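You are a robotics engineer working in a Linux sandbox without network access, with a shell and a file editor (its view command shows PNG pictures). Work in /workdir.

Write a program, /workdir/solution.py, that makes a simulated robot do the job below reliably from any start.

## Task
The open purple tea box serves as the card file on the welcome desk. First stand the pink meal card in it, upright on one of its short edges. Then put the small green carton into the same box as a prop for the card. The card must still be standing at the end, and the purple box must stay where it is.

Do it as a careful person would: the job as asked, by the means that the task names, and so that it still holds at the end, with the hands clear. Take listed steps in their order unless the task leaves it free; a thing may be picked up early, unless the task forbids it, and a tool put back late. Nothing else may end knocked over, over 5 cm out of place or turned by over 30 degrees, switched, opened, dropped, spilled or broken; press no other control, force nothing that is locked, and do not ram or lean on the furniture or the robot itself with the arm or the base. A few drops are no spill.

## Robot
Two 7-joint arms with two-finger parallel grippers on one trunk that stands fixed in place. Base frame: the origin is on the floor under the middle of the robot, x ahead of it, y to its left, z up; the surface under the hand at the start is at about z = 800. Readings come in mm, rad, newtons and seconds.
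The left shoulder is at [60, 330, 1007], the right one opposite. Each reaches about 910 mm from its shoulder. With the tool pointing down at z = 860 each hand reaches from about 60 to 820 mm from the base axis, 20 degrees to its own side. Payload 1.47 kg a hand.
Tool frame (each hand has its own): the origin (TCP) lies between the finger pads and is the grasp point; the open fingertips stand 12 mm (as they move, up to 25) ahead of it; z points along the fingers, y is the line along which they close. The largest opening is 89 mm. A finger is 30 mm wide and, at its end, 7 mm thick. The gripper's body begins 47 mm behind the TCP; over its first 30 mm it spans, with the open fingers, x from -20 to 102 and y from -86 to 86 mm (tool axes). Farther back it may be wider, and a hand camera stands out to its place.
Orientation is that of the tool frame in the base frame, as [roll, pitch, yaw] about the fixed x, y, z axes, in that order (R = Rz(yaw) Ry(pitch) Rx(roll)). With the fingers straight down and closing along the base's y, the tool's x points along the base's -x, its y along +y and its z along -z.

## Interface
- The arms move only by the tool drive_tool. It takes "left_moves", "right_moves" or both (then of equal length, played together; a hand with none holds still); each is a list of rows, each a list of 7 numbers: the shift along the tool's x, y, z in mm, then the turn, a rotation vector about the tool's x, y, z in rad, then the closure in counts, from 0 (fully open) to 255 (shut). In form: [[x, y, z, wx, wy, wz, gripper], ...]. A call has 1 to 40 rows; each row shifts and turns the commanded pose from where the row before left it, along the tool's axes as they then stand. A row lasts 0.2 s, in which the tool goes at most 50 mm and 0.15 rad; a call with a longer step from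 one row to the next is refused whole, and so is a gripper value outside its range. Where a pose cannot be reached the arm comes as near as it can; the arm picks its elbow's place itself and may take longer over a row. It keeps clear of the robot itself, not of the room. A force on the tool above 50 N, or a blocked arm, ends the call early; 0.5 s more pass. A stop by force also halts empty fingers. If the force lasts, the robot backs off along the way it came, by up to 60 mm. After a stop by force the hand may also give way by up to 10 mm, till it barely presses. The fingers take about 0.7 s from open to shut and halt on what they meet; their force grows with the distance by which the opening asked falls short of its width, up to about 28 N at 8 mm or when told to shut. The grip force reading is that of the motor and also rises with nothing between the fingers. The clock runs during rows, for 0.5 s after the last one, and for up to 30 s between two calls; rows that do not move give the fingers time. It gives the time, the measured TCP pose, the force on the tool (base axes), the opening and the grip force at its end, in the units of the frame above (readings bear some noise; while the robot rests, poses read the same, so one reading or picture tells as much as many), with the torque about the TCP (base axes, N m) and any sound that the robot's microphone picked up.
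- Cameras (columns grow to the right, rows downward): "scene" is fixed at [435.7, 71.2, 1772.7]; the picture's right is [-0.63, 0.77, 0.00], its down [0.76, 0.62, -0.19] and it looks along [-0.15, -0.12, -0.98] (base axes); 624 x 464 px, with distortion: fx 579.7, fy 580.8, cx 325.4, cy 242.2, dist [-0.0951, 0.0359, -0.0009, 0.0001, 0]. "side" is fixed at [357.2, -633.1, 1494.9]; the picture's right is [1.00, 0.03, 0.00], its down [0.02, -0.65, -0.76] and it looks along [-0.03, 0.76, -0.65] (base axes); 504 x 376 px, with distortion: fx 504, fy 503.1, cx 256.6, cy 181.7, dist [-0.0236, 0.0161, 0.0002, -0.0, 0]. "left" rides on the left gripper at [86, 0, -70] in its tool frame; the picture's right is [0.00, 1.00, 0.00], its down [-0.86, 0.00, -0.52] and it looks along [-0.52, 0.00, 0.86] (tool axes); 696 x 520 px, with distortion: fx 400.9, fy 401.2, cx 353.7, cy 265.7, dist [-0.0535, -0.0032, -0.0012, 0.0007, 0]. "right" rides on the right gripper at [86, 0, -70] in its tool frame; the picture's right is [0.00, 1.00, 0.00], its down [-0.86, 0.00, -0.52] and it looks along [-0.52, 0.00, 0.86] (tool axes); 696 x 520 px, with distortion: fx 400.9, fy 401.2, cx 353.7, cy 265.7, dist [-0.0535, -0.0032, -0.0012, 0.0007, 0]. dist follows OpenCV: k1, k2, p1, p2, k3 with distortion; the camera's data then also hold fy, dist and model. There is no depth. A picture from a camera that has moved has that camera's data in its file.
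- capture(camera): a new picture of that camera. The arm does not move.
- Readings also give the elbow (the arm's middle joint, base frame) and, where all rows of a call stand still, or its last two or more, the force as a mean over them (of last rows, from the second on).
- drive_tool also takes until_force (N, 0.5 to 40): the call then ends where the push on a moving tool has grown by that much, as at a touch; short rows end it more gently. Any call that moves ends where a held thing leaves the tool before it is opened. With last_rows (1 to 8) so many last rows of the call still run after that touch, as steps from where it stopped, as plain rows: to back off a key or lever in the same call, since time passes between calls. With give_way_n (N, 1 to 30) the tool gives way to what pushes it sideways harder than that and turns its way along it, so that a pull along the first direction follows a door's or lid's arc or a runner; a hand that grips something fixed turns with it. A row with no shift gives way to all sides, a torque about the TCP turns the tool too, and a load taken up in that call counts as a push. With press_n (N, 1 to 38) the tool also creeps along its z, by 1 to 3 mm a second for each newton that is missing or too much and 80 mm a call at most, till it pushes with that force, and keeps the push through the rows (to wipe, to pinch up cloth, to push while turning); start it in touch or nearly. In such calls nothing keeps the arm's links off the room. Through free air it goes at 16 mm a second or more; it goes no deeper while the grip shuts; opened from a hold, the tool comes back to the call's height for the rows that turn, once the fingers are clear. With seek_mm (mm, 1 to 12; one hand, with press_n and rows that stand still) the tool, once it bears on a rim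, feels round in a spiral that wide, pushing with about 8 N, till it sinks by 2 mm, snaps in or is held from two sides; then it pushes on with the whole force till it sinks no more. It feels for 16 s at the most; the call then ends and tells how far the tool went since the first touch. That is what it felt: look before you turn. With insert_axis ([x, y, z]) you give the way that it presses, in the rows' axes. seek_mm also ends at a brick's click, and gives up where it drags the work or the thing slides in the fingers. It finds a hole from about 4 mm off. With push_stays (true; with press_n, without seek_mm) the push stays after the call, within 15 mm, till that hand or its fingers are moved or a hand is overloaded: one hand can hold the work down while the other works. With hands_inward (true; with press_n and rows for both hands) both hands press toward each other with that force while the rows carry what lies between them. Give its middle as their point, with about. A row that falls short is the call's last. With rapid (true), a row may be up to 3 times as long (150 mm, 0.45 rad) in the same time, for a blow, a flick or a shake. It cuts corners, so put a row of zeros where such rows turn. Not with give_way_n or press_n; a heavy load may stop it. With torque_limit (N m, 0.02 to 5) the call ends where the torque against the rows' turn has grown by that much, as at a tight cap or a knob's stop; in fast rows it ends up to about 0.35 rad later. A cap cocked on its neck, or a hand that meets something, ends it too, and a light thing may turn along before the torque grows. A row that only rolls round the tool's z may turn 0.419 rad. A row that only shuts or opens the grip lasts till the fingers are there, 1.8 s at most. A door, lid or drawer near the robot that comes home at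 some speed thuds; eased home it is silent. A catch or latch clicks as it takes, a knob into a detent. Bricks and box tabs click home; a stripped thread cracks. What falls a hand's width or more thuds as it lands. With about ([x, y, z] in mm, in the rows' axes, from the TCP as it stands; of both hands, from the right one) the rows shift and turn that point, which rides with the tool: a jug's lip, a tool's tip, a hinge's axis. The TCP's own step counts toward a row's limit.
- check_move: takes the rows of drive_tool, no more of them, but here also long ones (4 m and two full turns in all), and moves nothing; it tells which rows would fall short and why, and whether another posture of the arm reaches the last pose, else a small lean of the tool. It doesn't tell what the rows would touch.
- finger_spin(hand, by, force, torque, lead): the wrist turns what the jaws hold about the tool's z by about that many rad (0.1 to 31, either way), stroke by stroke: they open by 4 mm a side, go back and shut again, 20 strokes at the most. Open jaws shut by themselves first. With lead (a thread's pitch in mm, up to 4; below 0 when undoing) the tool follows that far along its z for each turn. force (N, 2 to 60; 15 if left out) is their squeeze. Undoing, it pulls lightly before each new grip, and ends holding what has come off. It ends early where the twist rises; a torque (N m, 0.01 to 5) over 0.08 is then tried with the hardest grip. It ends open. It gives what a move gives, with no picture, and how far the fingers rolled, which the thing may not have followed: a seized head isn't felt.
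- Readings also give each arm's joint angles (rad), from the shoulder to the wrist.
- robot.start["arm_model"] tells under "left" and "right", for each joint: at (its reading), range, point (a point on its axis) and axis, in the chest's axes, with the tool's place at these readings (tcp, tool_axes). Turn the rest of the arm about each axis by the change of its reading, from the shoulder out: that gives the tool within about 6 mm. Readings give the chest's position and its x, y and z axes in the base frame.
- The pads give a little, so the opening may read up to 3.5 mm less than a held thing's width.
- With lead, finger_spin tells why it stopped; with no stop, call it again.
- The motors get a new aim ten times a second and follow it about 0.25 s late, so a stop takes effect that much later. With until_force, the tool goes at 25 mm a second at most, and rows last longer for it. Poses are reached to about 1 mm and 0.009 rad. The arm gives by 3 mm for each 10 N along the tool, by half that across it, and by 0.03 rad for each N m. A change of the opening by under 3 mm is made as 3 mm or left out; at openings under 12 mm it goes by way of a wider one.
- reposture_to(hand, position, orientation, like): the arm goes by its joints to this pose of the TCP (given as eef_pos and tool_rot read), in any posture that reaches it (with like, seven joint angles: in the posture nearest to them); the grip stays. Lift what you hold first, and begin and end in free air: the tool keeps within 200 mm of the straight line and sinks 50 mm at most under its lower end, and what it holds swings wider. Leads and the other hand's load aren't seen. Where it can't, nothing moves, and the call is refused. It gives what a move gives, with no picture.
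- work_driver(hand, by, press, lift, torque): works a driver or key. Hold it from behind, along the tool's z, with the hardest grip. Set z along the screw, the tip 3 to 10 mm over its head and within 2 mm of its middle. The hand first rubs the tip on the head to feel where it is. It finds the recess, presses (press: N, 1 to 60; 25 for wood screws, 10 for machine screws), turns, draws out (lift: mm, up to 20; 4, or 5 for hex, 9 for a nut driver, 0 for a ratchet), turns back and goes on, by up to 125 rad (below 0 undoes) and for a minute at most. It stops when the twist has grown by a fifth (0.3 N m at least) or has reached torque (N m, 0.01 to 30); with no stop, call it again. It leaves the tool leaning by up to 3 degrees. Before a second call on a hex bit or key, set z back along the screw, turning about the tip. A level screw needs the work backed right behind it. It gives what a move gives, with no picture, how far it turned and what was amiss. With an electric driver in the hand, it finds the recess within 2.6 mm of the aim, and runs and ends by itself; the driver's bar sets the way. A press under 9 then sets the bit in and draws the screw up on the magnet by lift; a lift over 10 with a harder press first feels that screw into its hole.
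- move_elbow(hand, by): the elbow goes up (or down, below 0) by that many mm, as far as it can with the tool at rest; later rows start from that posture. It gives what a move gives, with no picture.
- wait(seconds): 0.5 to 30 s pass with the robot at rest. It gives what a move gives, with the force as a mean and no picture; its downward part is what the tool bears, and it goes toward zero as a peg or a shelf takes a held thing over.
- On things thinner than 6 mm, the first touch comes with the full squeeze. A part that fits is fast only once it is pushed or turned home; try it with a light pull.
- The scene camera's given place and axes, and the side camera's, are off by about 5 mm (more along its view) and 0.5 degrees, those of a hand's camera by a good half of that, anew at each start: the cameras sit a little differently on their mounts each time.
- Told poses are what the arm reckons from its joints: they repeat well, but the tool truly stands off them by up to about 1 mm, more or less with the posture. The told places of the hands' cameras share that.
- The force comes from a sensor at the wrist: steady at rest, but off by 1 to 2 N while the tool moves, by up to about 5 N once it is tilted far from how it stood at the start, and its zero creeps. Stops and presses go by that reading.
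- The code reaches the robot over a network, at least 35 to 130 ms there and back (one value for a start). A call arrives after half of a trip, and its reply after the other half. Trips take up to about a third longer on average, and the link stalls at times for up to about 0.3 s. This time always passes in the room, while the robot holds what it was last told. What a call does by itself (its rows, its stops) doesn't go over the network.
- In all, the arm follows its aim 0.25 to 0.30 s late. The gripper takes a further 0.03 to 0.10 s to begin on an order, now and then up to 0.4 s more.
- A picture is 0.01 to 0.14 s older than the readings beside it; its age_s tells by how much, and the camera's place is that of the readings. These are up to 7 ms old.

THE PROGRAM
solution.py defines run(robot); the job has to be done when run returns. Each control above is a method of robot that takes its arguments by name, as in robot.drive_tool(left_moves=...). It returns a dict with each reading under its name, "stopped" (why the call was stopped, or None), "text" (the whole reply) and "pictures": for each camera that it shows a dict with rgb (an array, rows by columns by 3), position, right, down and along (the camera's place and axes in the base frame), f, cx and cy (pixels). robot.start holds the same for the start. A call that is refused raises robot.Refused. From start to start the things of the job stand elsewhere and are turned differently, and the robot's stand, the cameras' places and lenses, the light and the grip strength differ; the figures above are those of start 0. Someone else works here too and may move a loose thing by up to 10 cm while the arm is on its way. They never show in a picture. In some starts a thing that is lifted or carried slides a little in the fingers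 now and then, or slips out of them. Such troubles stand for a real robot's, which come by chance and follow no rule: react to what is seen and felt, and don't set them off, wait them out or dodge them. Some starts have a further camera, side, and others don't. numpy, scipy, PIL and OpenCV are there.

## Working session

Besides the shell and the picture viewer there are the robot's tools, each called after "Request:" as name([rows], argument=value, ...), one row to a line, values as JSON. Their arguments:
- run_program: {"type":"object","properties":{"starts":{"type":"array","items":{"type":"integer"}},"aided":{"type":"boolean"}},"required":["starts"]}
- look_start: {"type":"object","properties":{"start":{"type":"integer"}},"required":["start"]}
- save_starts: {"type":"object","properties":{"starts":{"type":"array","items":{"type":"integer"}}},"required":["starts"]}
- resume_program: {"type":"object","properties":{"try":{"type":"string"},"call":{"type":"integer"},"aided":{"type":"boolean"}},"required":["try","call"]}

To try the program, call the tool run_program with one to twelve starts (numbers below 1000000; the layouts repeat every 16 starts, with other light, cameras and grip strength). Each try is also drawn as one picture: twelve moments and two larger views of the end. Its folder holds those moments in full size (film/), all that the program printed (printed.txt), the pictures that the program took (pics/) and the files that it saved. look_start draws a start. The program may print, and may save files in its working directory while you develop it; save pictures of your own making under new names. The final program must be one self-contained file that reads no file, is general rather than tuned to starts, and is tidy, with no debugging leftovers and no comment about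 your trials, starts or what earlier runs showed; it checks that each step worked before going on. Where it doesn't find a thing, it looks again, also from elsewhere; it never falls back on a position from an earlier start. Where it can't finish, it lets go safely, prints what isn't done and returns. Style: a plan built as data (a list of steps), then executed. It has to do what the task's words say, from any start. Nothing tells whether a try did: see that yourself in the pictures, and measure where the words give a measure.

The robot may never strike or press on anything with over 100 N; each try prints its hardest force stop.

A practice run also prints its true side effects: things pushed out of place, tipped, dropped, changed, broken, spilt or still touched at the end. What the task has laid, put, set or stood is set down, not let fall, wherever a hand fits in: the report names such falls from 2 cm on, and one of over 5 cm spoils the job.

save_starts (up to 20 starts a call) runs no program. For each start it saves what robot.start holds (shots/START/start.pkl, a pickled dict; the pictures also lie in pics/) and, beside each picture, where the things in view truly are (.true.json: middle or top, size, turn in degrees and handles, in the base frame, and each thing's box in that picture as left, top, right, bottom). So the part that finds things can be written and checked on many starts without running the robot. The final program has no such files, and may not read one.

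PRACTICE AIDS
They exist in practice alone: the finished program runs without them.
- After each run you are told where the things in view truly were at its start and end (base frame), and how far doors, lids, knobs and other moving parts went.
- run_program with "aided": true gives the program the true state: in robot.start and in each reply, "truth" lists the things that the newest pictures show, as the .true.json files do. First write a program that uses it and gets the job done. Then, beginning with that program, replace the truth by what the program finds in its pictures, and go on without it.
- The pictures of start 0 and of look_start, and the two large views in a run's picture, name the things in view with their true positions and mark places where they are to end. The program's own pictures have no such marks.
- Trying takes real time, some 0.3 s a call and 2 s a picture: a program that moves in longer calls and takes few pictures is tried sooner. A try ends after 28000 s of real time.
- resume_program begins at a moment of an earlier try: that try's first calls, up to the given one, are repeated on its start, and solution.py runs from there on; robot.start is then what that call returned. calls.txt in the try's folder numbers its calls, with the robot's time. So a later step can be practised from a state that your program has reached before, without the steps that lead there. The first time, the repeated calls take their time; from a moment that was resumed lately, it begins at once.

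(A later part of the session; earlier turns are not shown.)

```bash
cd /workdir && ls && cat build.sh && wc -l src/*.py && cat src/a_head.py
```

```text
__pycache__
build.sh
cal.pkl
cols.pkl
data.py
e1.py
e2.py
e3.py
e4.py
e5.py
e6.py
e7.py
e8.py
ed.py
geo.py
k1.py
k2.py
kin.py
lg.sh
mv.py
off.py
old_d1.py
p1.py
p2.py
pc.py
pics
res.py
runs
shots
sm.py
solution.py
src
src_v1
src_v2
src_v3
start0
t.py
t1.py
t10.py
t11.py
t12.py
t13.py
t14.py
t15.py
t16.py
t17.py
t18.py
t19.py
t2.py
t20.py
t21.py
t22.py
t23.py
t24.py
t25.py
t26.py
t27.py
t28.py
t29.py
t3.py
t30.py
t31.py
t32.py
t33.py
t34.py
t35.py
t36.py
t37.py
t4.py
t5.py
t6.py
t7.py
t8.py
t9.py
truth.py
v0.py
v1.py
v2.py
v3.py
v4.py
v5.py
v6.py
v7.py
v8.py
xlib.py
#!/bin/sh
cd /workdir
cat src/a_head.py src/b_vision.py src/c_hand.py src/d_plan.py src/e_job.py src/f_run.py > solution.py
[ "$1" = final ] || cat src/z_debug.py >> solution.py
python -m py_compile solution.py && wc -l solution.py
  150 src/a_head.py
  387 src/b_vision.py
  225 src/c_hand.py
  297 src/d_plan.py
  469 src/e_job.py
   56 src/f_run.py
  108 src/z_debug.py
 1692 total
"""Stands the meal card in the tea box and puts the green carton beside it as a prop.

Lengths are in mm, angles in rad, forces in N. Poses are 4 x 4 matrices in the base frame.
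"""
import contextlib
import copy
import itertools
from typing import Callable, NamedTuple

import cv2
import numpy as np
from scipy import ndimage
from scipy.optimize import least_squares, minimize
from scipy.spatial.transform import Rotation

X, Y, Z = np.eye(3)
DEGREE = np.pi / 180

DESK = 800.0
MAX_OPENING = 88.8
EMPTY_HEIGHT, CARD_HEIGHT = DESK + 205, DESK + 226  # of the TCP, at which a hand passes over everything
EASY_YAW = 120 * DEGREE  # toward the hand's own side: its wrist has room to roll both ways from there
HOPELESS = -500.0  # the merit of a way that the arm cannot go
CRAMPED, BLOCKED = 8.0, 45.0  # the costs from which a way passes close by something, or runs into it


class Thing(NamedTuple):
    name: str
    colour: str
    size: tuple
    outline: tuple  # the size by which it shows, less its rounded edges


CARD = Thing("card", "pink", (127.0, 76.0, 2.0), (127.0, 76.0, 2.0))
BOX = Thing("box", "purple", (140.0, 66.0, 78.0), (132.0, 58.0, 75.0))
CARTON = Thing("carton", "green", (88.0, 24.0, 72.0), (85.0, 21.0, 70.0))

# The box's bright rim, from the box's middle. It lies off centre, since one long wall leans in.
RIM_X, RIM_Y, RIM_Z = (-63.4, 62.3), (-23.3, 28.0), 40.3
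EDGE_STEP = 3  # between the points at which edges are looked for

# The room in the box, from the box's middle.
END_WALL, SIDE_WALL, FLOOR, BRIM = 60.5, 27.3, -36.0, 39.0

# The card is slid under the fingertips until it juts out over the desk's edge, and is taken there.
SHIFT_LEAD, TURN_LEAD = 1.04, 1.19  # the fingertips' motion over that of the card, which lags
LEDGE = 12.0  # how far its middle stays inside the edge
PICK_ANGLE = 34 * DEGREE  # the least by which the hand must point outward to keep its wrist off the robot
PICK_ANGLE_SLACK = 9 * DEGREE  # by which the card's long axis may differ from that
PICK_SLOPE, PICK_OPENING = 12 * DEGREE, 36.0
CARD_REACH = 124.0  # from the TCP to the held card's foot

# The card stands toward one end of the box and leans on a long wall; the carton blocks its foot.
CARD_ALONG, CARD_ASIDE, CARD_LEAN = 18.5, 17.0, 6 * DEGREE
CARTON_DEPTH = 12.0  # of the grip, since only the fingers' thin tips fit into the box beside the carton
TIP_DEPTH = 7.5  # how far the fingertips may go under the rim
CARTON_SQUEEZE = (3.0, 0.0, -4.0)  # the openings, less its width, by which the fingers close gently on the carton


class Trouble(Exception):
    """A step did not work out; it may be tried again."""


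class OutOfReach(Trouble):
    """The arm cannot go where it was to go, and has not moved."""


# ---------------------------------------------------------------- geometry

def pose(position=(0, 0, 0), axes=np.eye(3)):
    matrix = np.eye(4)
    matrix[:3, :3], matrix[:3, 3] = axes, position
    return matrix


def shift(x=0.0, y=0.0, z=0.0):
    return pose((x, y, z))


def turn(axis, angle):
    return pose(axes=Rotation.from_rotvec(axis * angle).as_matrix())


def nudge(six):
    return pose(six[:3], Rotation.from_rotvec(six[3:]).as_matrix())


def inverse(matrix):
    return pose(-matrix[:3, :3].T @ matrix[:3, 3], matrix[:3, :3].T)


def apply(matrix, points):
    return np.asarray(points, float) @ matrix[:3, :3].T + matrix[:3, 3]


def rotation_between(a, b):
    """The rotation vector, in base axes, that takes pose a's axes to pose b's."""
    return Rotation.from_matrix(b[:3, :3] @ a[:3, :3].T).as_rotvec()


def apart(a, b):
    """Distance and angle between two poses."""
    return np.linalg.norm(a[:3, 3] - b[:3, 3]), np.linalg.norm(rotation_between(a, b))


def close(a, b, distance, angle):
    return np.all(np.less(apart(a, b), (distance, angle)))


def heading(matrix):
    return np.arctan2(matrix[1, 0], matrix[0, 0])


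def wrap(angle, period=2 * np.pi):
    return (angle + period / 2) % period - period / 2


def level(position, yaw):
    return pose(position) @ turn(Z, yaw)


def raised(matrix, height):
    return shift(z=max(0.0, height - matrix[2, 3])) @ matrix


def pointing_down(position, yaw):
    """A tool pose with the fingers down; the hand's camera looks toward yaw."""
    return level(position, yaw) @ turn(Y, np.pi)


def part_way(a, b, part, long_way=False):
    rotation = rotation_between(a, b)
    if long_way:
        rotation *= 1 - 2 * np.pi / np.linalg.norm(rotation)
    return pose(a[:3, 3] + part * (b - a)[:3, 3], Rotation.from_rotvec(part * rotation).as_matrix() @ a[:3, :3])


def between(a, b, step, swing, long_way=False):
    """The poses that lead from a to b in even steps of at most step and swing."""
    distance, angle = apart(a, b)
    count = int(np.ceil(max(distance / step, (2 * np.pi - angle if long_way else angle) / swing, 1)))
    return [part_way(a, b, (index + 1) / count, long_way) for index in range(count)]


def lattice(xs, ys, zs):
    return np.array(list(itertools.product(xs, ys, zs)), float)


def corners(size):
    return lattice(*[(-side / 2, side / 2) for side in size])
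```

```bash
cd /workdir && cat src/c_hand.py
```

```text
# ---------------------------------------------------------------- moving

def fingertip(opening):
    """How far the fingertips stand ahead of the TCP."""
    return 25.4 - 13 * (max(opening - 20, 0) / 69) ** 2


def hand_points(opening):
    """Points on the fingers, their knuckles, the palm and the camera, in the tool's frame."""
    def pair(half):
        return -half, half
    tip = fingertip(opening)
    return np.r_[lattice((-15, 0, 15), pair(opening / 2 + 7), [tip]),
                 lattice((-15, 0, 15), pair(opening / 2 + 14), (tip - 10, tip - 25)),
                 lattice((-15, 0, 15), pair(opening / 2 + 28), [-28]),
                 lattice((-20, 0, 20), np.linspace(*pair(opening / 2 + 42), 9), [-47]),
                 lattice(pair(42), (-35, 0, 35), [-70]),
                 lattice((70, 86, 102), (-18, 0, 18), (-47, -80))]


class Link:
    """Calls the robot and keeps its newest readings."""

    def __init__(self, robot):
        self.robot, self.readings = robot, robot.start

    def call(self, control, **arguments):
        try:
            reply = getattr(self.robot, control)(**arguments)
        except self.robot.Refused as refusal:
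            raise Trouble(f"{control} was refused: {refusal}") from None
        if "left_eef_pos" in reply:
            self.readings = reply
        return reply


class Hand:
    """One arm with its gripper and camera."""

    def __init__(self, link, name):
        self.link, self.name = link, name
        self.side = 1 if name == "left" else -1
        start = link.robot.start
        model = start["arm_model"][name]
        chest = pose(start["chest position"], np.array(start["chest axes"]).T)
        self.model_joints, self.joint_range = np.array(model["at"]), np.array(model["range"])
        self.joint_axes = np.array(model["axis"]) @ chest[:3, :3].T
        self.joint_axes /= np.linalg.norm(self.joint_axes, axis=1, keepdims=True)
        self.joint_points = apply(chest, model["point"])
        self.model_tool = chest @ pose(model["tcp"], np.array(model["tool_axes"]).T)
        self.asked_pose, self.asked_opening = self.pose, MAX_OPENING
        self.camera_error = np.eye(4)
        self.load, self.carrying_height = None, EMPTY_HEIGHT

    def reading(self, name):
        return np.array(self.link.readings[f"{self.name}_{name}"], float)

    @property
    def pose(self):
        return pose(self.reading("eef_pos"), Rotation.from_euler("xyz", self.reading("tool_rot")).as_matrix())

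    @property
    def yaw(self):
        return heading(self.pose) + np.pi

    @property
    def pinches(self):
        """Whether something keeps the fingers from closing as far as asked."""
        return self.reading("width") > self.asked_opening + 1

    @property
    def clear_height(self):
        return EMPTY_HEIGHT if self.load is None else self.carrying_height

    def distance(self, point):
        """How far a point lies from the shoulder, seen from above."""
        return np.linalg.norm((point - self.joint_points[1])[:2])

    def forward(self, joints):
        """The tool's pose and each joint's point and axis at these joint angles."""
        turns = Rotation.from_rotvec(self.joint_axes * (joints - self.model_joints)[:, None]).as_matrix()
        chain, points, axes = np.eye(4), [], []
        for point, axis, rotation in zip(self.joint_points, self.joint_axes, turns):
            points.append(chain[:3, :3] @ point + chain[:3, 3])
            axes.append(chain[:3, :3] @ axis)
            chain = chain @ pose(point - rotation @ point, rotation)
        return chain @ self.model_tool, np.array(points), np.array(axes)

    def rehearse(self, path, joints=None):
        """Follows a path in thought, by the least joint motion, as the arm does.

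        Gives the last joint angles and the ease of the path in rad: the least room to a joint's
        limit or to a stretched arm. It is below zero where the elbow sinks or a pose is missed.
        """
        def least_motion(columns):
            return columns.T @ np.linalg.solve(columns @ columns.T + 1e-3 * np.eye(6), miss)
        joints = self.reading("joint angles") if joints is None else joints
        low, high = self.joint_range.T
        ease = []
        for goal in path:
            free = np.ones(7, bool)
            for _ in range(12):
                tool, points, axes = self.forward(joints)
                miss = np.r_[(goal[:3, 3] - tool[:3, 3]) / 300, rotation_between(tool, goal)]
                if np.linalg.norm(miss) < 3e-3:
                    break
                jacobian = np.vstack([np.cross(axes, tool[:3, 3] - points).T / 300, axes.T])
                wanted = joints + least_motion(jacobian)
                free &= (low < wanted) & (wanted < high)
                change = least_motion(jacobian * free)
                joints = joints + change * min(1, 0.3 / np.abs(change).max())
            else:
                return joints, -9.0
            room = min(*(joints - low), *(high - joints), joints[3] - 0.45) if free.all() else 0.0
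            ease.append(min(max(room, 0.0), (points[3, 2] - points[1, 2] - 40) / 200))
        return joints, min(ease[min(2, len(ease) - 1):])

    def route(self, goal, start=None, joints=None, step=40.0):
        """The path to a goal with its end joints and ease. High up, the wrist may roll the long way round."""
        def option(long_way):
            path = between(start, goal, step, 0.13, long_way)
            return path, *self.rehearse(path, joints)
        start = self.pose if start is None else start
        short = option(False)
        rotation = rotation_between(start, goal)
        high_up = min(start[2, 3], goal[2, 3]) > EMPTY_HEIGHT - 10
        if short[2] < 0.1 and high_up and abs(rotation[2]) > 0.05 + np.linalg.norm(rotation[:2]):
            return max(short, option(True), key=lambda one: one[2])
        return short

    def ease(self, *goals):
        """The least ease on the way to the first of some poses, by way of the clear height, and through the rest."""
        start, joints, least = raised(self.pose, self.clear_height), None, np.inf
        for goal in (raised(goals[0], self.clear_height), *goals):
            _, joints, ease = self.route(goal, start, joints)
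            start, least = goal, min(least, ease)
            if least < 0:
                break
        return least

    def rows(self, path):
        closure = 255 * (1 - self.asked_opening / MAX_OPENING)
        steps = [inverse(a) @ b for a, b in zip([self.asked_pose, *path], path)]
        return [[*map(float, step[:3, 3]), *map(float, rotation_between(np.eye(4), step)),
                 float(np.clip(closure, 0, 255))] for step in steps]

    def reaches(self, path):
        """Asks the robot whether it can follow a path without meeting itself."""
        thinned = path[::-int(np.ceil(len(path) / 40))][::-1]
        reply = self.link.call("check_move", **{f"{self.name}_moves": self.rows(thinned)})
        return "fall short" not in reply["text"]

    def drive(self, path, **options):
        """Plays a path; gives the reason why it was stopped, or None.

        Rows count from the pose last asked for, which is reckoned here and drawn toward the readings.
        """
        rows, stopped = self.rows(path), None
        while rows and not stopped:
            stopped = self.link.call("drive_tool", **{f"{self.name}_moves": rows[:40]}, **options)["stopped"]
            rows = rows[40:]
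        astray = stopped or not close(self.pose, path[-1], 2.5, 0.02)
        self.asked_pose = self.pose if astray else part_way(path[-1], self.pose, 0.25)
        if self.load is not None and not self.pinches:
            lost, self.load = self.load, None
            raise Trouble(f"the {lost.name} has slipped out of the {self.name} hand")
        return stopped

    def move(self, goal, step=40.0):
        """Moves through free air and makes sure that the hand arrives. Down among the things it goes gently."""
        path, _, ease = self.route(goal, step=step)
        if ease < 0 or not self.reaches(path):
            raise OutOfReach(f"the {self.name} hand cannot get to {goal[:3, 3].round()}")
        sinks = goal[2, 3] < min(self.pose[2, 3], self.clear_height) - 4
        stopped = self.drive(path, until_force=10) if sinks else self.drive(path)
        if not stopped and not close(self.pose, goal, 2.5, 0.02):
            stopped = self.drive(between(self.pose, goal, 10, 0.05))
        if stopped or not close(self.pose, goal, 6, 0.05):
            raise Trouble(f"the {self.name} hand did not arrive: {stopped or 'it fell short'}")

    def settle(self, goal):
        """Takes the posture in which the arm would reach a pose straight from the start, unless it has it already."""
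        plain, _ = self.rehearse(between(self.model_tool, goal, 40, 0.13), self.model_joints)
        if np.abs(self.reading("joint angles") - plain).max() > 1 or not close(self.pose, goal, 20, 0.1):
            self.rise(self.clear_height + 50)
            self.link.call("reposture_to", hand=self.name, position=goal[:3, 3].tolist(), like=plain.tolist(),
                           orientation=Rotation.from_matrix(goal[:3, :3]).as_euler("xyz").tolist())
            self.asked_pose = self.pose

    def feel(self, goal, force, step=3.0):
        """Moves gently toward a goal; tells whether something was touched on the way."""
        return bool(self.drive(between(self.pose, goal, step, 0.02), until_force=force))

    def grip(self, opening):
        self.asked_opening = opening
        self.drive([self.asked_pose] * 2)

    def take(self, thing, openings, carrying_height):
        """Closes the fingers on a thing, by way of these openings."""
        before = self.asked_opening
        for opening in openings:
            self.grip(opening)
        if not self.pinches or self.reading("width") > self.asked_opening + 7:
            self.grip(before)
            raise Trouble(f"the fingers did not get hold of the {thing.name}")
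        self.load, self.carrying_height = thing, carrying_height

    def release(self, opening):
        self.load = None
        self.grip(opening)

    def rise(self, height=None, step=25.0):
        goal = raised(self.pose, height or self.clear_height)
        if apart(self.pose, goal)[0] > 4:
            self.move(goal, step)

    def travel(self, goal, opening=MAX_OPENING):
        """Goes to a pose by way of the clear height, where an empty hand takes on the opening."""
        self.rise()
        if self.load is None:
            self.asked_opening = opening
        if goal[2, 3] < self.clear_height - 4:
            self.move(raised(goal, self.clear_height))
        self.move(goal)
```

```bash
cd /workdir && cat src/e_job.py src/f_run.py
```

```text
# ---------------------------------------------------------------- the job

class Job:
    """What is known of the desk, and the skills that the plan calls on."""

    def __init__(self, robot):
        self.link = Link(robot)
        self.hands = self.left, self.right = Hand(self.link, "left"), Hand(self.link, "right")
        self.fixed_cameras = [name for name in ("scene", "side") if name in robot.start["pictures"]]
        self.overview, self.recent = [], []  # the fixed cameras' first views, and the hands' last ones
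        self.around_box = []  # the views in which the box was found
        self.places = {}  # of the things that are known to rest somewhere
        self.edge = self.box_home = None
        self.taker = None  # the hand that is to take the card
        self.spent = []  # the spots on the desk's edge at which the card could not be taken
        self.hold = self.skin = None  # of the carton: the tool's pose as seen from its foot, and its look
        self.carton_inside = False

    def holder(self, thing):
        return next((hand for hand in self.hands if hand.load is thing), None)

    # ------------------------------------------------------------ looking

    def look(self, hand):
        reply = self.link.call("capture", camera=hand.name)
        self.recent = self.recent[-2:] + [View(reply["pictures"][hand.name], hand.camera_error)]
        return self.recent[-1]

    def look_wide(self):
        return [View(self.link.call("capture", camera=name)["pictures"][name]) for name in self.fixed_cameras]

    def park(self, hand):
        goal = pointing_down((300, 470 * hand.side, DESK + 320), 50 * DEGREE * hand.side)
        if apart(hand.pose, goal)[0] > 20:
            with contextlib.suppress(OutOfReach):
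                hand.travel(goal)
            hand.settle(goal)

    def use(self, hand):
        """Gives a hand the desk to itself."""
        self.park(self.right if hand is self.left else self.left)
        return hand

    def hand_for(self, spot):
        """The hand that is at work, if it easily reaches a spot, else the nearer one."""
        return min(self.hands, key=lambda hand: max(hand.distance(spot), 610) + abs(hand.pose[1, 3]) / 100)

    def look_down(self, hand, spot, yaws, height=DESK + 225, stand_off=15, asides=(0, 70, -70, 130, -130)):
        """Looks at a spot from above, at the first of the yaws that the arm manages, from as near as it can."""
        self.use(hand)
        offsets = sorted(itertools.product((15, -10, 65, 130), asides), key=lambda o: np.hypot(o[0] - stand_off, o[1]))
        for (back, aside), yaw in itertools.product(offsets, yaws):
            goal = level((*spot[:2], height), yaw) @ pointing_down((-back, aside, 0), 0)
            if hand.ease(goal) > 0.1:
                with contextlib.suppress(OutOfReach):
                    hand.travel(goal)
                    return self.look(hand)
        raise Trouble(f"the {hand.name} hand cannot look at {spot[:2].round()}")

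    @staticmethod
    def yaws(hand, change):
        """The yaws that suit a hand, first those that differ by about change from its present one."""
        choices = hand.side * np.arange(0, 181, 30) * DEGREE
        return sorted(choices, key=lambda yaw: abs(abs(wrap(yaw - hand.yaw)) - change))

    def search(self, thing):
        """Roughly where a thing is: by the fixed cameras, then with the arms out of their way, then by the hands."""
        def views():
            yield from self.look_wide()
            self.park_hands()
            yield from self.look_wide()
            for hand in self.hands:
                for x, y in ((380, 300), (380, 60), (600, 60), (600, 300)):
                    yield self.look_down(hand, np.array([x, y * hand.side, DESK]), self.yaws(hand, 0), DESK + 280)
        for view in views():
            spot = whereabouts(view, thing)
            if spot is not None:
                return spot
        raise Trouble(f"the {thing.name} is nowhere to be seen")

    def aim(self, thing, hand=None, change=0.0):
        """Brings a hand's camera over a thing; gives the hand, the view and roughly where the thing is."""
        spot = self.places[thing][:3, 3] if thing in self.places else self.search(thing)
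        for tolerance in (45, 45, 70, 100):
            looker = hand or self.hand_for(spot)
            view = self.look_down(looker, spot, self.yaws(looker, change))
            seen = whereabouts(view, thing)
            if seen is not None and np.linalg.norm((seen - spot)[:2]) < tolerance:
                return looker, view, seen
            spot, change = (self.search(thing), 50 * DEGREE) if seen is None else (seen, change)
        raise Trouble(f"the {thing.name} does not come into view")

    def locate(self, thing):
        """Measures a thing that rests on the desk, from two sides."""
        for change in (0, 50 * DEGREE, 50 * DEGREE):
            hand, first, spot = self.aim(thing, change=change)
            second = self.look_down(hand, spot, self.yaws(hand, 90 * DEGREE)[:3])
            place = find_resting([first, second], thing)
            if place is not None:
                self.places[thing] = place
                return place
        self.places.pop(thing, None)
        raise Trouble(f"the {thing.name} cannot be made out")

    def confirm(self, thing, *views, freedom=None):
        """Measures a thing afresh in close views, and objects if it is no longer where it was."""
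        found = fit(views, thing, self.places[thing], freedom, reaches=(12, 7, 4))
        if not found.sound or not close(found.place, self.places[thing], 6, 6 * DEGREE):
            del self.places[thing]
            raise Trouble(f"the {thing.name} is not where it was")
        self.places[thing] = found.place
        return found.place

    def room(self, solids, views=None):
        return Room(self.recent + (views or self.overview + self.around_box), self.edge, self.places, solids)

    # ------------------------------------------------------------ getting ready

    def clear_view(self):
        self.park_hands()
        self.overview = self.look_wide()

    def calibrate(self, hand):
        """Finds how a hand's camera sits on its mount, from the card as seen from three sides."""
        hand.camera_error = np.eye(4)
        _, _, spot = self.aim(CARD, hand)
        views = []
        for yaw, height in ((10, 210), (95, 160), (180, 185)):
            yaws = hand.side * (yaw + np.array([0, -20, 20, -40])) * DEGREE
            views.append(self.look_down(hand, spot, yaws, DESK + height))
        place = find_resting(views[-1:], CARD)
        if place is None:
            raise Trouble("the card cannot be made out")
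        found = fit(views, CARD, place, camera_freedom=(3, 3, 3, 0.006, 0.006, 0.006), reaches=(25, 14, 8, 5, 3))
        if not found.sound or found.support.sum(axis=1).min() < 200:
            raise Trouble("the views of the card do not agree")
        hand.camera_error, self.places[CARD], self.recent = found.camera_error, found.place, []

    def find_edge(self):
        for y in (100, 220, 0):
            view = self.look_down(self.left, np.array([290, y, DESK]), np.array([180, 160]) * DEGREE, DESK + 205)
            self.edge = find_desk_edge(view)
            if self.edge is not None:
                return
        raise Trouble("the desk's edge cannot be made out")

    def find_box(self):
        """Gives the box's place, and measures it first if it is not known."""
        if BOX not in self.places:
            box = self.locate(BOX)
            hand = self.hand_for(box[:3, 3])
            along = sorted(heading(box) + np.array([0, np.pi]), key=lambda yaw: abs(wrap(yaw - hand.yaw)))
            view = self.look_down(hand, box[:3, 3], along, asides=(0,))
            self.places[BOX] = right_way_round(view, self.confirm(BOX, view))
            self.around_box = self.recent
        if self.box_home is None:
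            self.box_home = self.places[BOX]
        return self.places[BOX]

    def inspect_box(self):
        """Looks into the box from two sides; gives the pose of the card if that stands in it, else None."""
        box, views = self.find_box(), []
        hand = self.hand_for(box[:3, 3])
        slanted = heading(box) + np.array([55, 125, -55, -125]) * DEGREE
        for least in (0, 0.7):
            yaws = [yaw for yaw in slanted if abs(wrap(yaw - hand.yaw)) >= least]
            yaws.sort(key=lambda yaw: abs(wrap(yaw - hand.side * np.pi / 2)))
            views.append(self.look_down(hand, box[:3, 3], yaws, DESK + 240, stand_off=65))
        box = self.confirm(BOX, *views)
        mouth = apply(box, lattice(np.arange(-56, 57, 2), np.arange(-22, 23, 2), [BRIM - 4]))
        self.carton_inside = np.mean([view.shows("green", mouth) for view in views]) > 0.03
        card = self.places[CARD] = find_standing_card(views, box)
        if card is None:
            del self.places[CARD]
        return card

    # ------------------------------------------------------------ the card

    def best_seat(self, hand):
        """The merit, the slot, the lean and the hand's yaw that best suit the card and, after it, the carton."""
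        box, room, options = self.find_box(), self.room(()), []
        held = lattice((-CARD.size[1] / 2, 0, CARD.size[1] / 2), [0], np.arange(0, CARD_REACH, 10))
        for end in (0, np.pi):
            slot = box @ turn(Z, end)
            later = carton_route(self.hands, room, self.places[CARTON], slot).merit if CARTON in self.places else 0
            for lean, yaw in itertools.product((1, -1), (0, np.pi)):
                entry = card_entry(slot, lean, yaw)
                now = comfort(hand, room, 20, entry, card_seat(slot, lean, yaw))
                now -= crowding(room.gap(apply(entry, held))) / 3
                options.append((now + max(later, HOPELESS / 4), end, lean, yaw))
        return max(options)

    def ready_card(self):
        """Brings the card to where the fingers get round it. If it stands somewhere, it is there already."""
        if self.carton_inside:
            raise Trouble("the carton is in the box before the card")
        if self.holder(CARD):
            return
        in_box = (CARD not in self.places or stands(self.places[CARD])) and self.inspect_box() is not None
        seats = {hand: self.best_seat(hand)[0] for hand in self.hands}
        for _ in range(8):
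            card = self.places[CARD] if in_box else self.locate(CARD)
            if stands(card):
                self.taker = self.taker or max(seats, key=seats.get)
                return
            cost, slide = self.next_slide(card, seats, self.look_wide())
            if cost > CRAMPED:
                self.clear_view()
                self.taker = None
                cost, slide = self.next_slide(card, seats, self.overview)
            if cost == np.inf:
                raise Trouble("there is no free way to slide the card to the edge")
            if slide is None:
                return
            self.slide_card(slide)
        raise Trouble("the card does not follow the fingers")

    def next_slide(self, card, seats, views):
        """The cost of bringing the card within grasp, and the first slide of that way; no slide if it is there."""
        room = self.room((BOX, CARTON), views)
        ways = {hand: SlidePlanner(room, self.edge, self.hands, hand, self.spent).best(card)
                for hand in ([self.taker] if self.taker else self.hands)}
        self.taker = max(ways, key=lambda hand: seats[hand] - ways[hand][0])
        return ways[self.taker]

    def slide_card(self, slide):
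        hand = self.use(slide.hand)
        hand.travel(raised(slide.start, DESK + 112), slide.opening)
        card = self.confirm(CARD, self.look(hand))
        hand.move(shift(z=7) @ slide.start)
        if leans(card):
            if any(hand.feel(goal, 2, step=4) for goal in (slide.start, slide.end)):
                raise Trouble("the fingers met something as they pushed the card off its support")
        elif hand.feel(shift(z=-10) @ slide.start, 3, step=2) and hand.pose[2, 3] < slide.start[2, 3] + 4:
            start, end = hand.pose, shift(z=hand.pose[2, 3] - slide.start[2, 3]) @ slide.end
            hand.drive([start] * 4 + between(start, end, 5, 0.055), press_n=6 if slide.swing else 8)
        else:
            raise Trouble("the fingers did not come down on the card")
        self.places[CARD] = shift(*(hand.pose - slide.start)[:2, 3]) @ card
        hand.drive(between(hand.pose, shift(z=30) @ hand.pose, 10, 0.1))

    def pick_up_card(self):
        if self.holder(CARD):
            return
        if stands(self.places[CARD]):
            self.draw_card_out(self.use(self.taker))
        else:
            self.take_card_from_edge(self.use(self.taker))

    def take_card_from_edge(self, hand):
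        """Lays the hand level before the card's jutting end, and points it down again whatever comes of it.

        The card is brought well over the desk before it is turned upright.
        """
        card = self.places[CARD]
        grip = ledge_grip(card, hand)
        before = shift(*-40 * grip[:2, 2], -17) @ grip
        self.spent.append(card[:3, 3])
        hand.travel(pointing_down((*card[:2, 3], DESK + 170), hand.side * PICK_ANGLE), PICK_OPENING)
        hand.move(shift(z=77) @ before)
        try:
            self.confirm(CARD, self.look(hand))
            self.pinch_card(hand, before, grip)
            self.spent.pop()
            hand.move(shift(*(45 * self.edge[:3, 0] + 45 * Z)) @ grip, step=12)
        finally:
            hand.rise(DESK + 160)
            hand.move(pose(apply(self.edge, (110, 170 * hand.side, 160)), grip[:3, :3]))
            hand.move(pointing_down(apply(self.edge, (180, 190 * hand.side, 245)), hand.side * PICK_ANGLE))

    def pinch_card(self, hand, before, grip):
        """Reaches round the card's end, raises it on the lower finger and closes; backs out if that fails."""
        hand.move(before, step=25)
        try:
            if hand.feel(shift(z=-17) @ grip, 4, step=6):
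                raise Trouble("the fingers met something on their way round the card")
            hand.asked_opening = 16
            hand.drive(between(hand.pose, shift(z=-2) @ grip, 4, 0.02))
            hand.take(CARD, [0], CARD_HEIGHT)
        except Trouble:
            hand.asked_opening = PICK_OPENING
            hand.move(shift(z=before[2, 3] - hand.pose[2, 3]) @ hand.pose, step=5)
            hand.move(before, step=10)
            raise
        del self.places[CARD]

    def draw_card_out(self, hand):
        """Takes a card that stands, in the box or against something, by its top.

        If it leans far, the open fingers first lead its top back over its foot.
        """
        card, room = self.places[CARD], self.room(())
        foot = card @ turn(Y, np.sign(card[2, 0]) * np.pi / 2) @ shift(z=-CARD.size[0] / 2)
        lean, top = np.arcsin(foot[2, 0]), CARD.size[0] * Z
        righted = foot @ turn(Y, lean - np.clip(lean, -10 * DEGREE, 10 * DEGREE))
        grips = [righted @ pointing_down((0, 0, CARD_REACH), yaw) for yaw in (np.pi / 2, -np.pi / 2)]
        grip = max(grips, key=lambda grip: comfort(hand, room, 36, grip @ shift(z=-100), grip))
        overhang = apply(foot, top) - apply(righted, top)
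        astride = raised(shift(*overhang) @ grip @ shift(z=-10), DESK + BOX.size[2] + fingertip(36) + 7)
        hand.travel(astride @ shift(z=-35), 36)
        if any(hand.feel(goal, 2, step=4) for goal in (astride, shift(*-0.3 * overhang[:2]) @ astride, grip)):
            raise Trouble("the fingers met something on their way round the card")
        hand.take(CARD, [20, 8, 0], CARD_HEIGHT)
        del self.places[CARD]
        hand.move(grip @ shift(z=-100), step=10)

    def stand_card(self):
        hand = self.use(self.taker)
        merit, end, lean, yaw = self.best_seat(hand)
        if merit < HOPELESS / 2:
            self.lay_card_down(hand)
            raise Trouble(f"the {hand.name} hand does not reach the box")
        hand.travel(card_entry(self.places[BOX] @ turn(Z, end), lean, yaw))
        view = self.look(hand)
        slot, slip = self.confirm(BOX, view) @ turn(Z, end), card_slip(view, hand.pose)
        if slip is None:
            raise Trouble("the card does not show in the hand")
        seat = card_seat(slot, lean, yaw)
        tool = seat @ inverse(slip)
        hand.move(card_entry(slot, lean, yaw) @ inverse(slip))
        touched = hand.feel(shift(z=12) @ tool, 2) or hand.feel(shift(z=-6) @ tool, 2, step=1.5)
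        if not touched or hand.pose[2, 3] > tool[2, 3] + 30:
            raise Trouble("the card did not come down on the box's floor")
        hand.release(20)
        self.places[CARD] = seat @ pose((0, 0, CARD_REACH - CARD.size[0] / 2), np.column_stack([Z, X, Y]))
        hand.move(hand.pose @ shift(z=-50), step=10)

    def lay_card_down(self, hand):
        """Lets the card down on its far edge, at a low slope, and draws the fingers from under it."""
        hold = card_grip(shift(), hand, 25 * DEGREE)
        tool = free_spot(hand, self.hands, self.room((BOX, CARTON), self.look_wide()), self.edge, hold)
        hand.travel(shift(z=30) @ tool)
        hand.feel(shift(z=-3) @ tool, 1.5)
        hand.release(16)
        hand.move(hand.pose @ shift(z=-45), step=5)
        self.taker = None

    def check_card(self):
        card = self.inspect_box()
        if card is None:
            raise Trouble("the card does not stand in the box")
        foot, up = stance(self.places[BOX], card)
        cramped = up[2] < np.cos(13 * DEGREE) or abs(foot[0]) < 13 or foot[1] * np.sign(up[1]) < 9
        if cramped and not self.carton_inside:
            raise Trouble("the card leaves no room for the carton")

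    # ------------------------------------------------------------ the carton

    def card_slot(self):
        """The box's pose with x toward the card's end."""
        box = self.places[BOX]
        return box @ turn(Z, np.pi * (stance(box, self.places[CARD])[0][0] < 0))

    def prop_seat(self, height):
        """The tool's pose that stands the carton against the card's foot, with the fingers clear of the card."""
        slot = self.card_slot()
        foot, up = stance(slot, self.places[CARD])
        along = np.clip(foot[0] - CARD.size[1] / 2 - 36, 2.5 - END_WALL, 7 - END_WALL)
        aside = np.clip(foot[1] - np.sign(up[1]) * (CARTON.size[1] / 2 + 2.5), -3.5, 3.5)
        return carton_seat(slot, height, along, aside)

    def fetch_carton(self):
        """Gets the carton, upright, into a hand that reaches the box."""
        if self.carton_inside:
            return
        for _ in range(4):
            carton, room = self.locate(CARTON), self.room((BOX, CARD))
            if lies_flat(carton):
                self.set_carton_down(self.take_flat_carton(room))
                continue
            route = carton_route(self.hands, room, carton, self.card_slot())
            self.take_carton(route.hand, route.end)
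            if route.direct:
                return
            self.set_carton_down(route.hand)
        raise Trouble("the carton cannot be brought into a hand that reaches the box")

    def take_carton(self, hand, end):
        self.use(hand).travel(shift(z=50) @ carton_grips(self.places[CARTON])[end], 40)
        carton = self.confirm(CARTON, *self.recent[-2:], self.look(hand))
        grip, height = carton_grips(carton)[end], carton_height(carton)
        self.close_on_carton(hand, grip, CARTON.size[1], height)
        self.hold = carton_grip(shift(-carton_length(height) / 2), height)
        self.skin = Skin(self.look(hand), hand.pose, carton_length(height), height)
        hand.rise(step=15)

    def take_flat_carton(self, room):
        """Takes a carton that lies flat so that it can be stood on its end; gives the hand that holds it."""
        def merit(option):
            hand, grip = option[0], grips[option[1]][0]
            return comfort(hand, room, MAX_OPENING, grip @ shift(z=-60), grip) - hand.distance(grip[:3, 3]) / 500
        grips = slanted_grips(self.places[CARTON])
        hand, end = max(itertools.product(self.hands, (0, 1)), key=merit)
        self.use(hand).travel(grips[end][0] @ shift(z=-60))
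        grip, foot = slanted_grips(self.confirm(CARTON, *self.recent[-2:], self.look(hand)))[end]
        self.close_on_carton(hand, grip, CARTON.size[2], CARTON.size[2])
        self.hold = inverse(foot) @ grip
        hand.rise(step=15)
        return hand

    def close_on_carton(self, hand, grip, width, height):
        hand.move(grip @ shift(z=-24), step=15)
        if hand.feel(grip, 2, step=4):
            raise Trouble("the fingers met something on their way round the carton")
        hand.take(CARTON, np.add(width, CARTON_SQUEEZE), carrying_height(height))
        del self.places[CARTON]

    def set_carton_down(self, hand):
        tool = free_spot(hand, self.hands, self.room((BOX, CARD), self.look_wide()), self.edge, self.hold)
        self.use(hand).travel(shift(z=35) @ tool)
        if not hand.feel(shift(z=-6) @ tool, 2):
            raise Trouble("the carton did not come down on the desk")
        hand.release(min(hand.asked_opening + 20, MAX_OPENING))
        self.places[CARTON] = tool @ inverse(self.hold) @ shift(z=CARTON.size[2] / 2)
        hand.move(hand.pose @ shift(z=-50), step=12)

    def put_carton_in(self):
        if self.carton_inside:
            return
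        hand, height = self.holder(CARTON), self.skin.height
        self.use(hand).travel(raised(self.prop_seat(height), hand.clear_height))
        for above in (16, 8):
            view = self.look(hand)
            self.confirm(BOX, view, freedom=(10, 10, 0, 0, 0, 0))  # too little of the rim shows to tell its turn
            slip = self.skin.slip(view, hand.pose)
            if slip is None:
                raise Trouble("the carton has shifted too far in the fingers")
            tool = self.prop_seat(height) @ inverse(slip)
            hand.move(shift(z=BRIM - FLOOR + above) @ tool, step=12)
        tips = apply(tool, hand_points(24))[:, 2].min()
        short = max(self.places[BOX][2, 3] + BRIM - TIP_DEPTH - tips, -3)
        if hand.feel(shift(z=short) @ tool, 2, step=4) and hand.pose[2, 3] > tool[2, 3] + 16:
            raise Trouble("the carton met something on its way into the box")
        hand.release(29)
        hand.move(shift(z=50) @ hand.pose, step=8)

    # ------------------------------------------------------------ the end

    def check_result(self):
        card = self.inspect_box()
        if not self.carton_inside:
            raise Trouble("the carton is not in the box")
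        if card is None or abs(card[2, 0]) < np.cos(20 * DEGREE):
            raise Trouble("the card no longer stands upright")
        distance = apart(self.places[BOX], self.box_home)[0]
        if distance > 10:
            print(f"The box stands {distance:.0f} mm from where it was first seen.")

    def park_hands(self):
        for hand in self.hands:
            self.park(hand)

    def recover(self):
        """Gets the hands clear after a trouble. The carton is set down, to be gripped afresh."""
        for hand in self.hands:
            hand.rise()
            if hand.load is CARTON:
                self.set_carton_down(hand)
            if hand.load is None:
                self.park(hand)

    def give_up(self):
        """Sets down what is still held and takes the hands away."""
        self.recover()
        if self.holder(CARD):
            self.lay_card_down(self.holder(CARD))
        self.park_hands()


# ---------------------------------------------------------------- the plan

class Step(NamedTuple):
    name: str
    action: Callable
    back_to: str = ""  # the step to go on from after a trouble; the same one if left empty


PLAN = [
    Step("clear the view", Job.clear_view),
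    Step("calibrate the right camera", lambda job: job.calibrate(job.right)),
    Step("find the carton", lambda job: job.locate(CARTON)),
    Step("calibrate the left camera", lambda job: job.calibrate(job.left)),
    Step("find the desk's edge", Job.find_edge),
    Step("find the box", Job.find_box),
    Step("bring the card within grasp", Job.ready_card),
    Step("pick up the card", Job.pick_up_card, "bring the card within grasp"),
    Step("stand the card in the box", Job.stand_card, "bring the card within grasp"),
    Step("check the card", Job.check_card, "bring the card within grasp"),
    Step("pick up the carton", Job.fetch_carton, "check the card"),
    Step("put the carton in the box", Job.put_carton_in, "check the card"),
    Step("check the result", Job.check_result, "check the card"),
    Step("take the hands away", Job.park_hands),
]
TRIES = 8


def attempt(name, action, job):
    """Runs an action; tells whether it went without trouble."""
    try:
        action(job)
    except Trouble as trouble:
        print(f"{name}: {trouble}")
        return False
    return True


def run(robot):
    job = Job(robot)
    names = [step.name for step in PLAN]
    index, failures = 0, []
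    while index < len(PLAN):
        step = PLAN[index]
        if attempt(step.name, step.action, job):
            index += 1
            continue
        failures.append(step.name)
        if failures.count(step.name) == TRIES:
            any(attempt("let go", Job.give_up, job) for _ in range(2))
            print("Not done:", "; ".join(names[index:]))
            return
        any(attempt("get clear", Job.recover, job) for _ in range(2))
        index = names.index(step.back_to or step.name)
    print("The card stands in the box, and the carton props it.")
```

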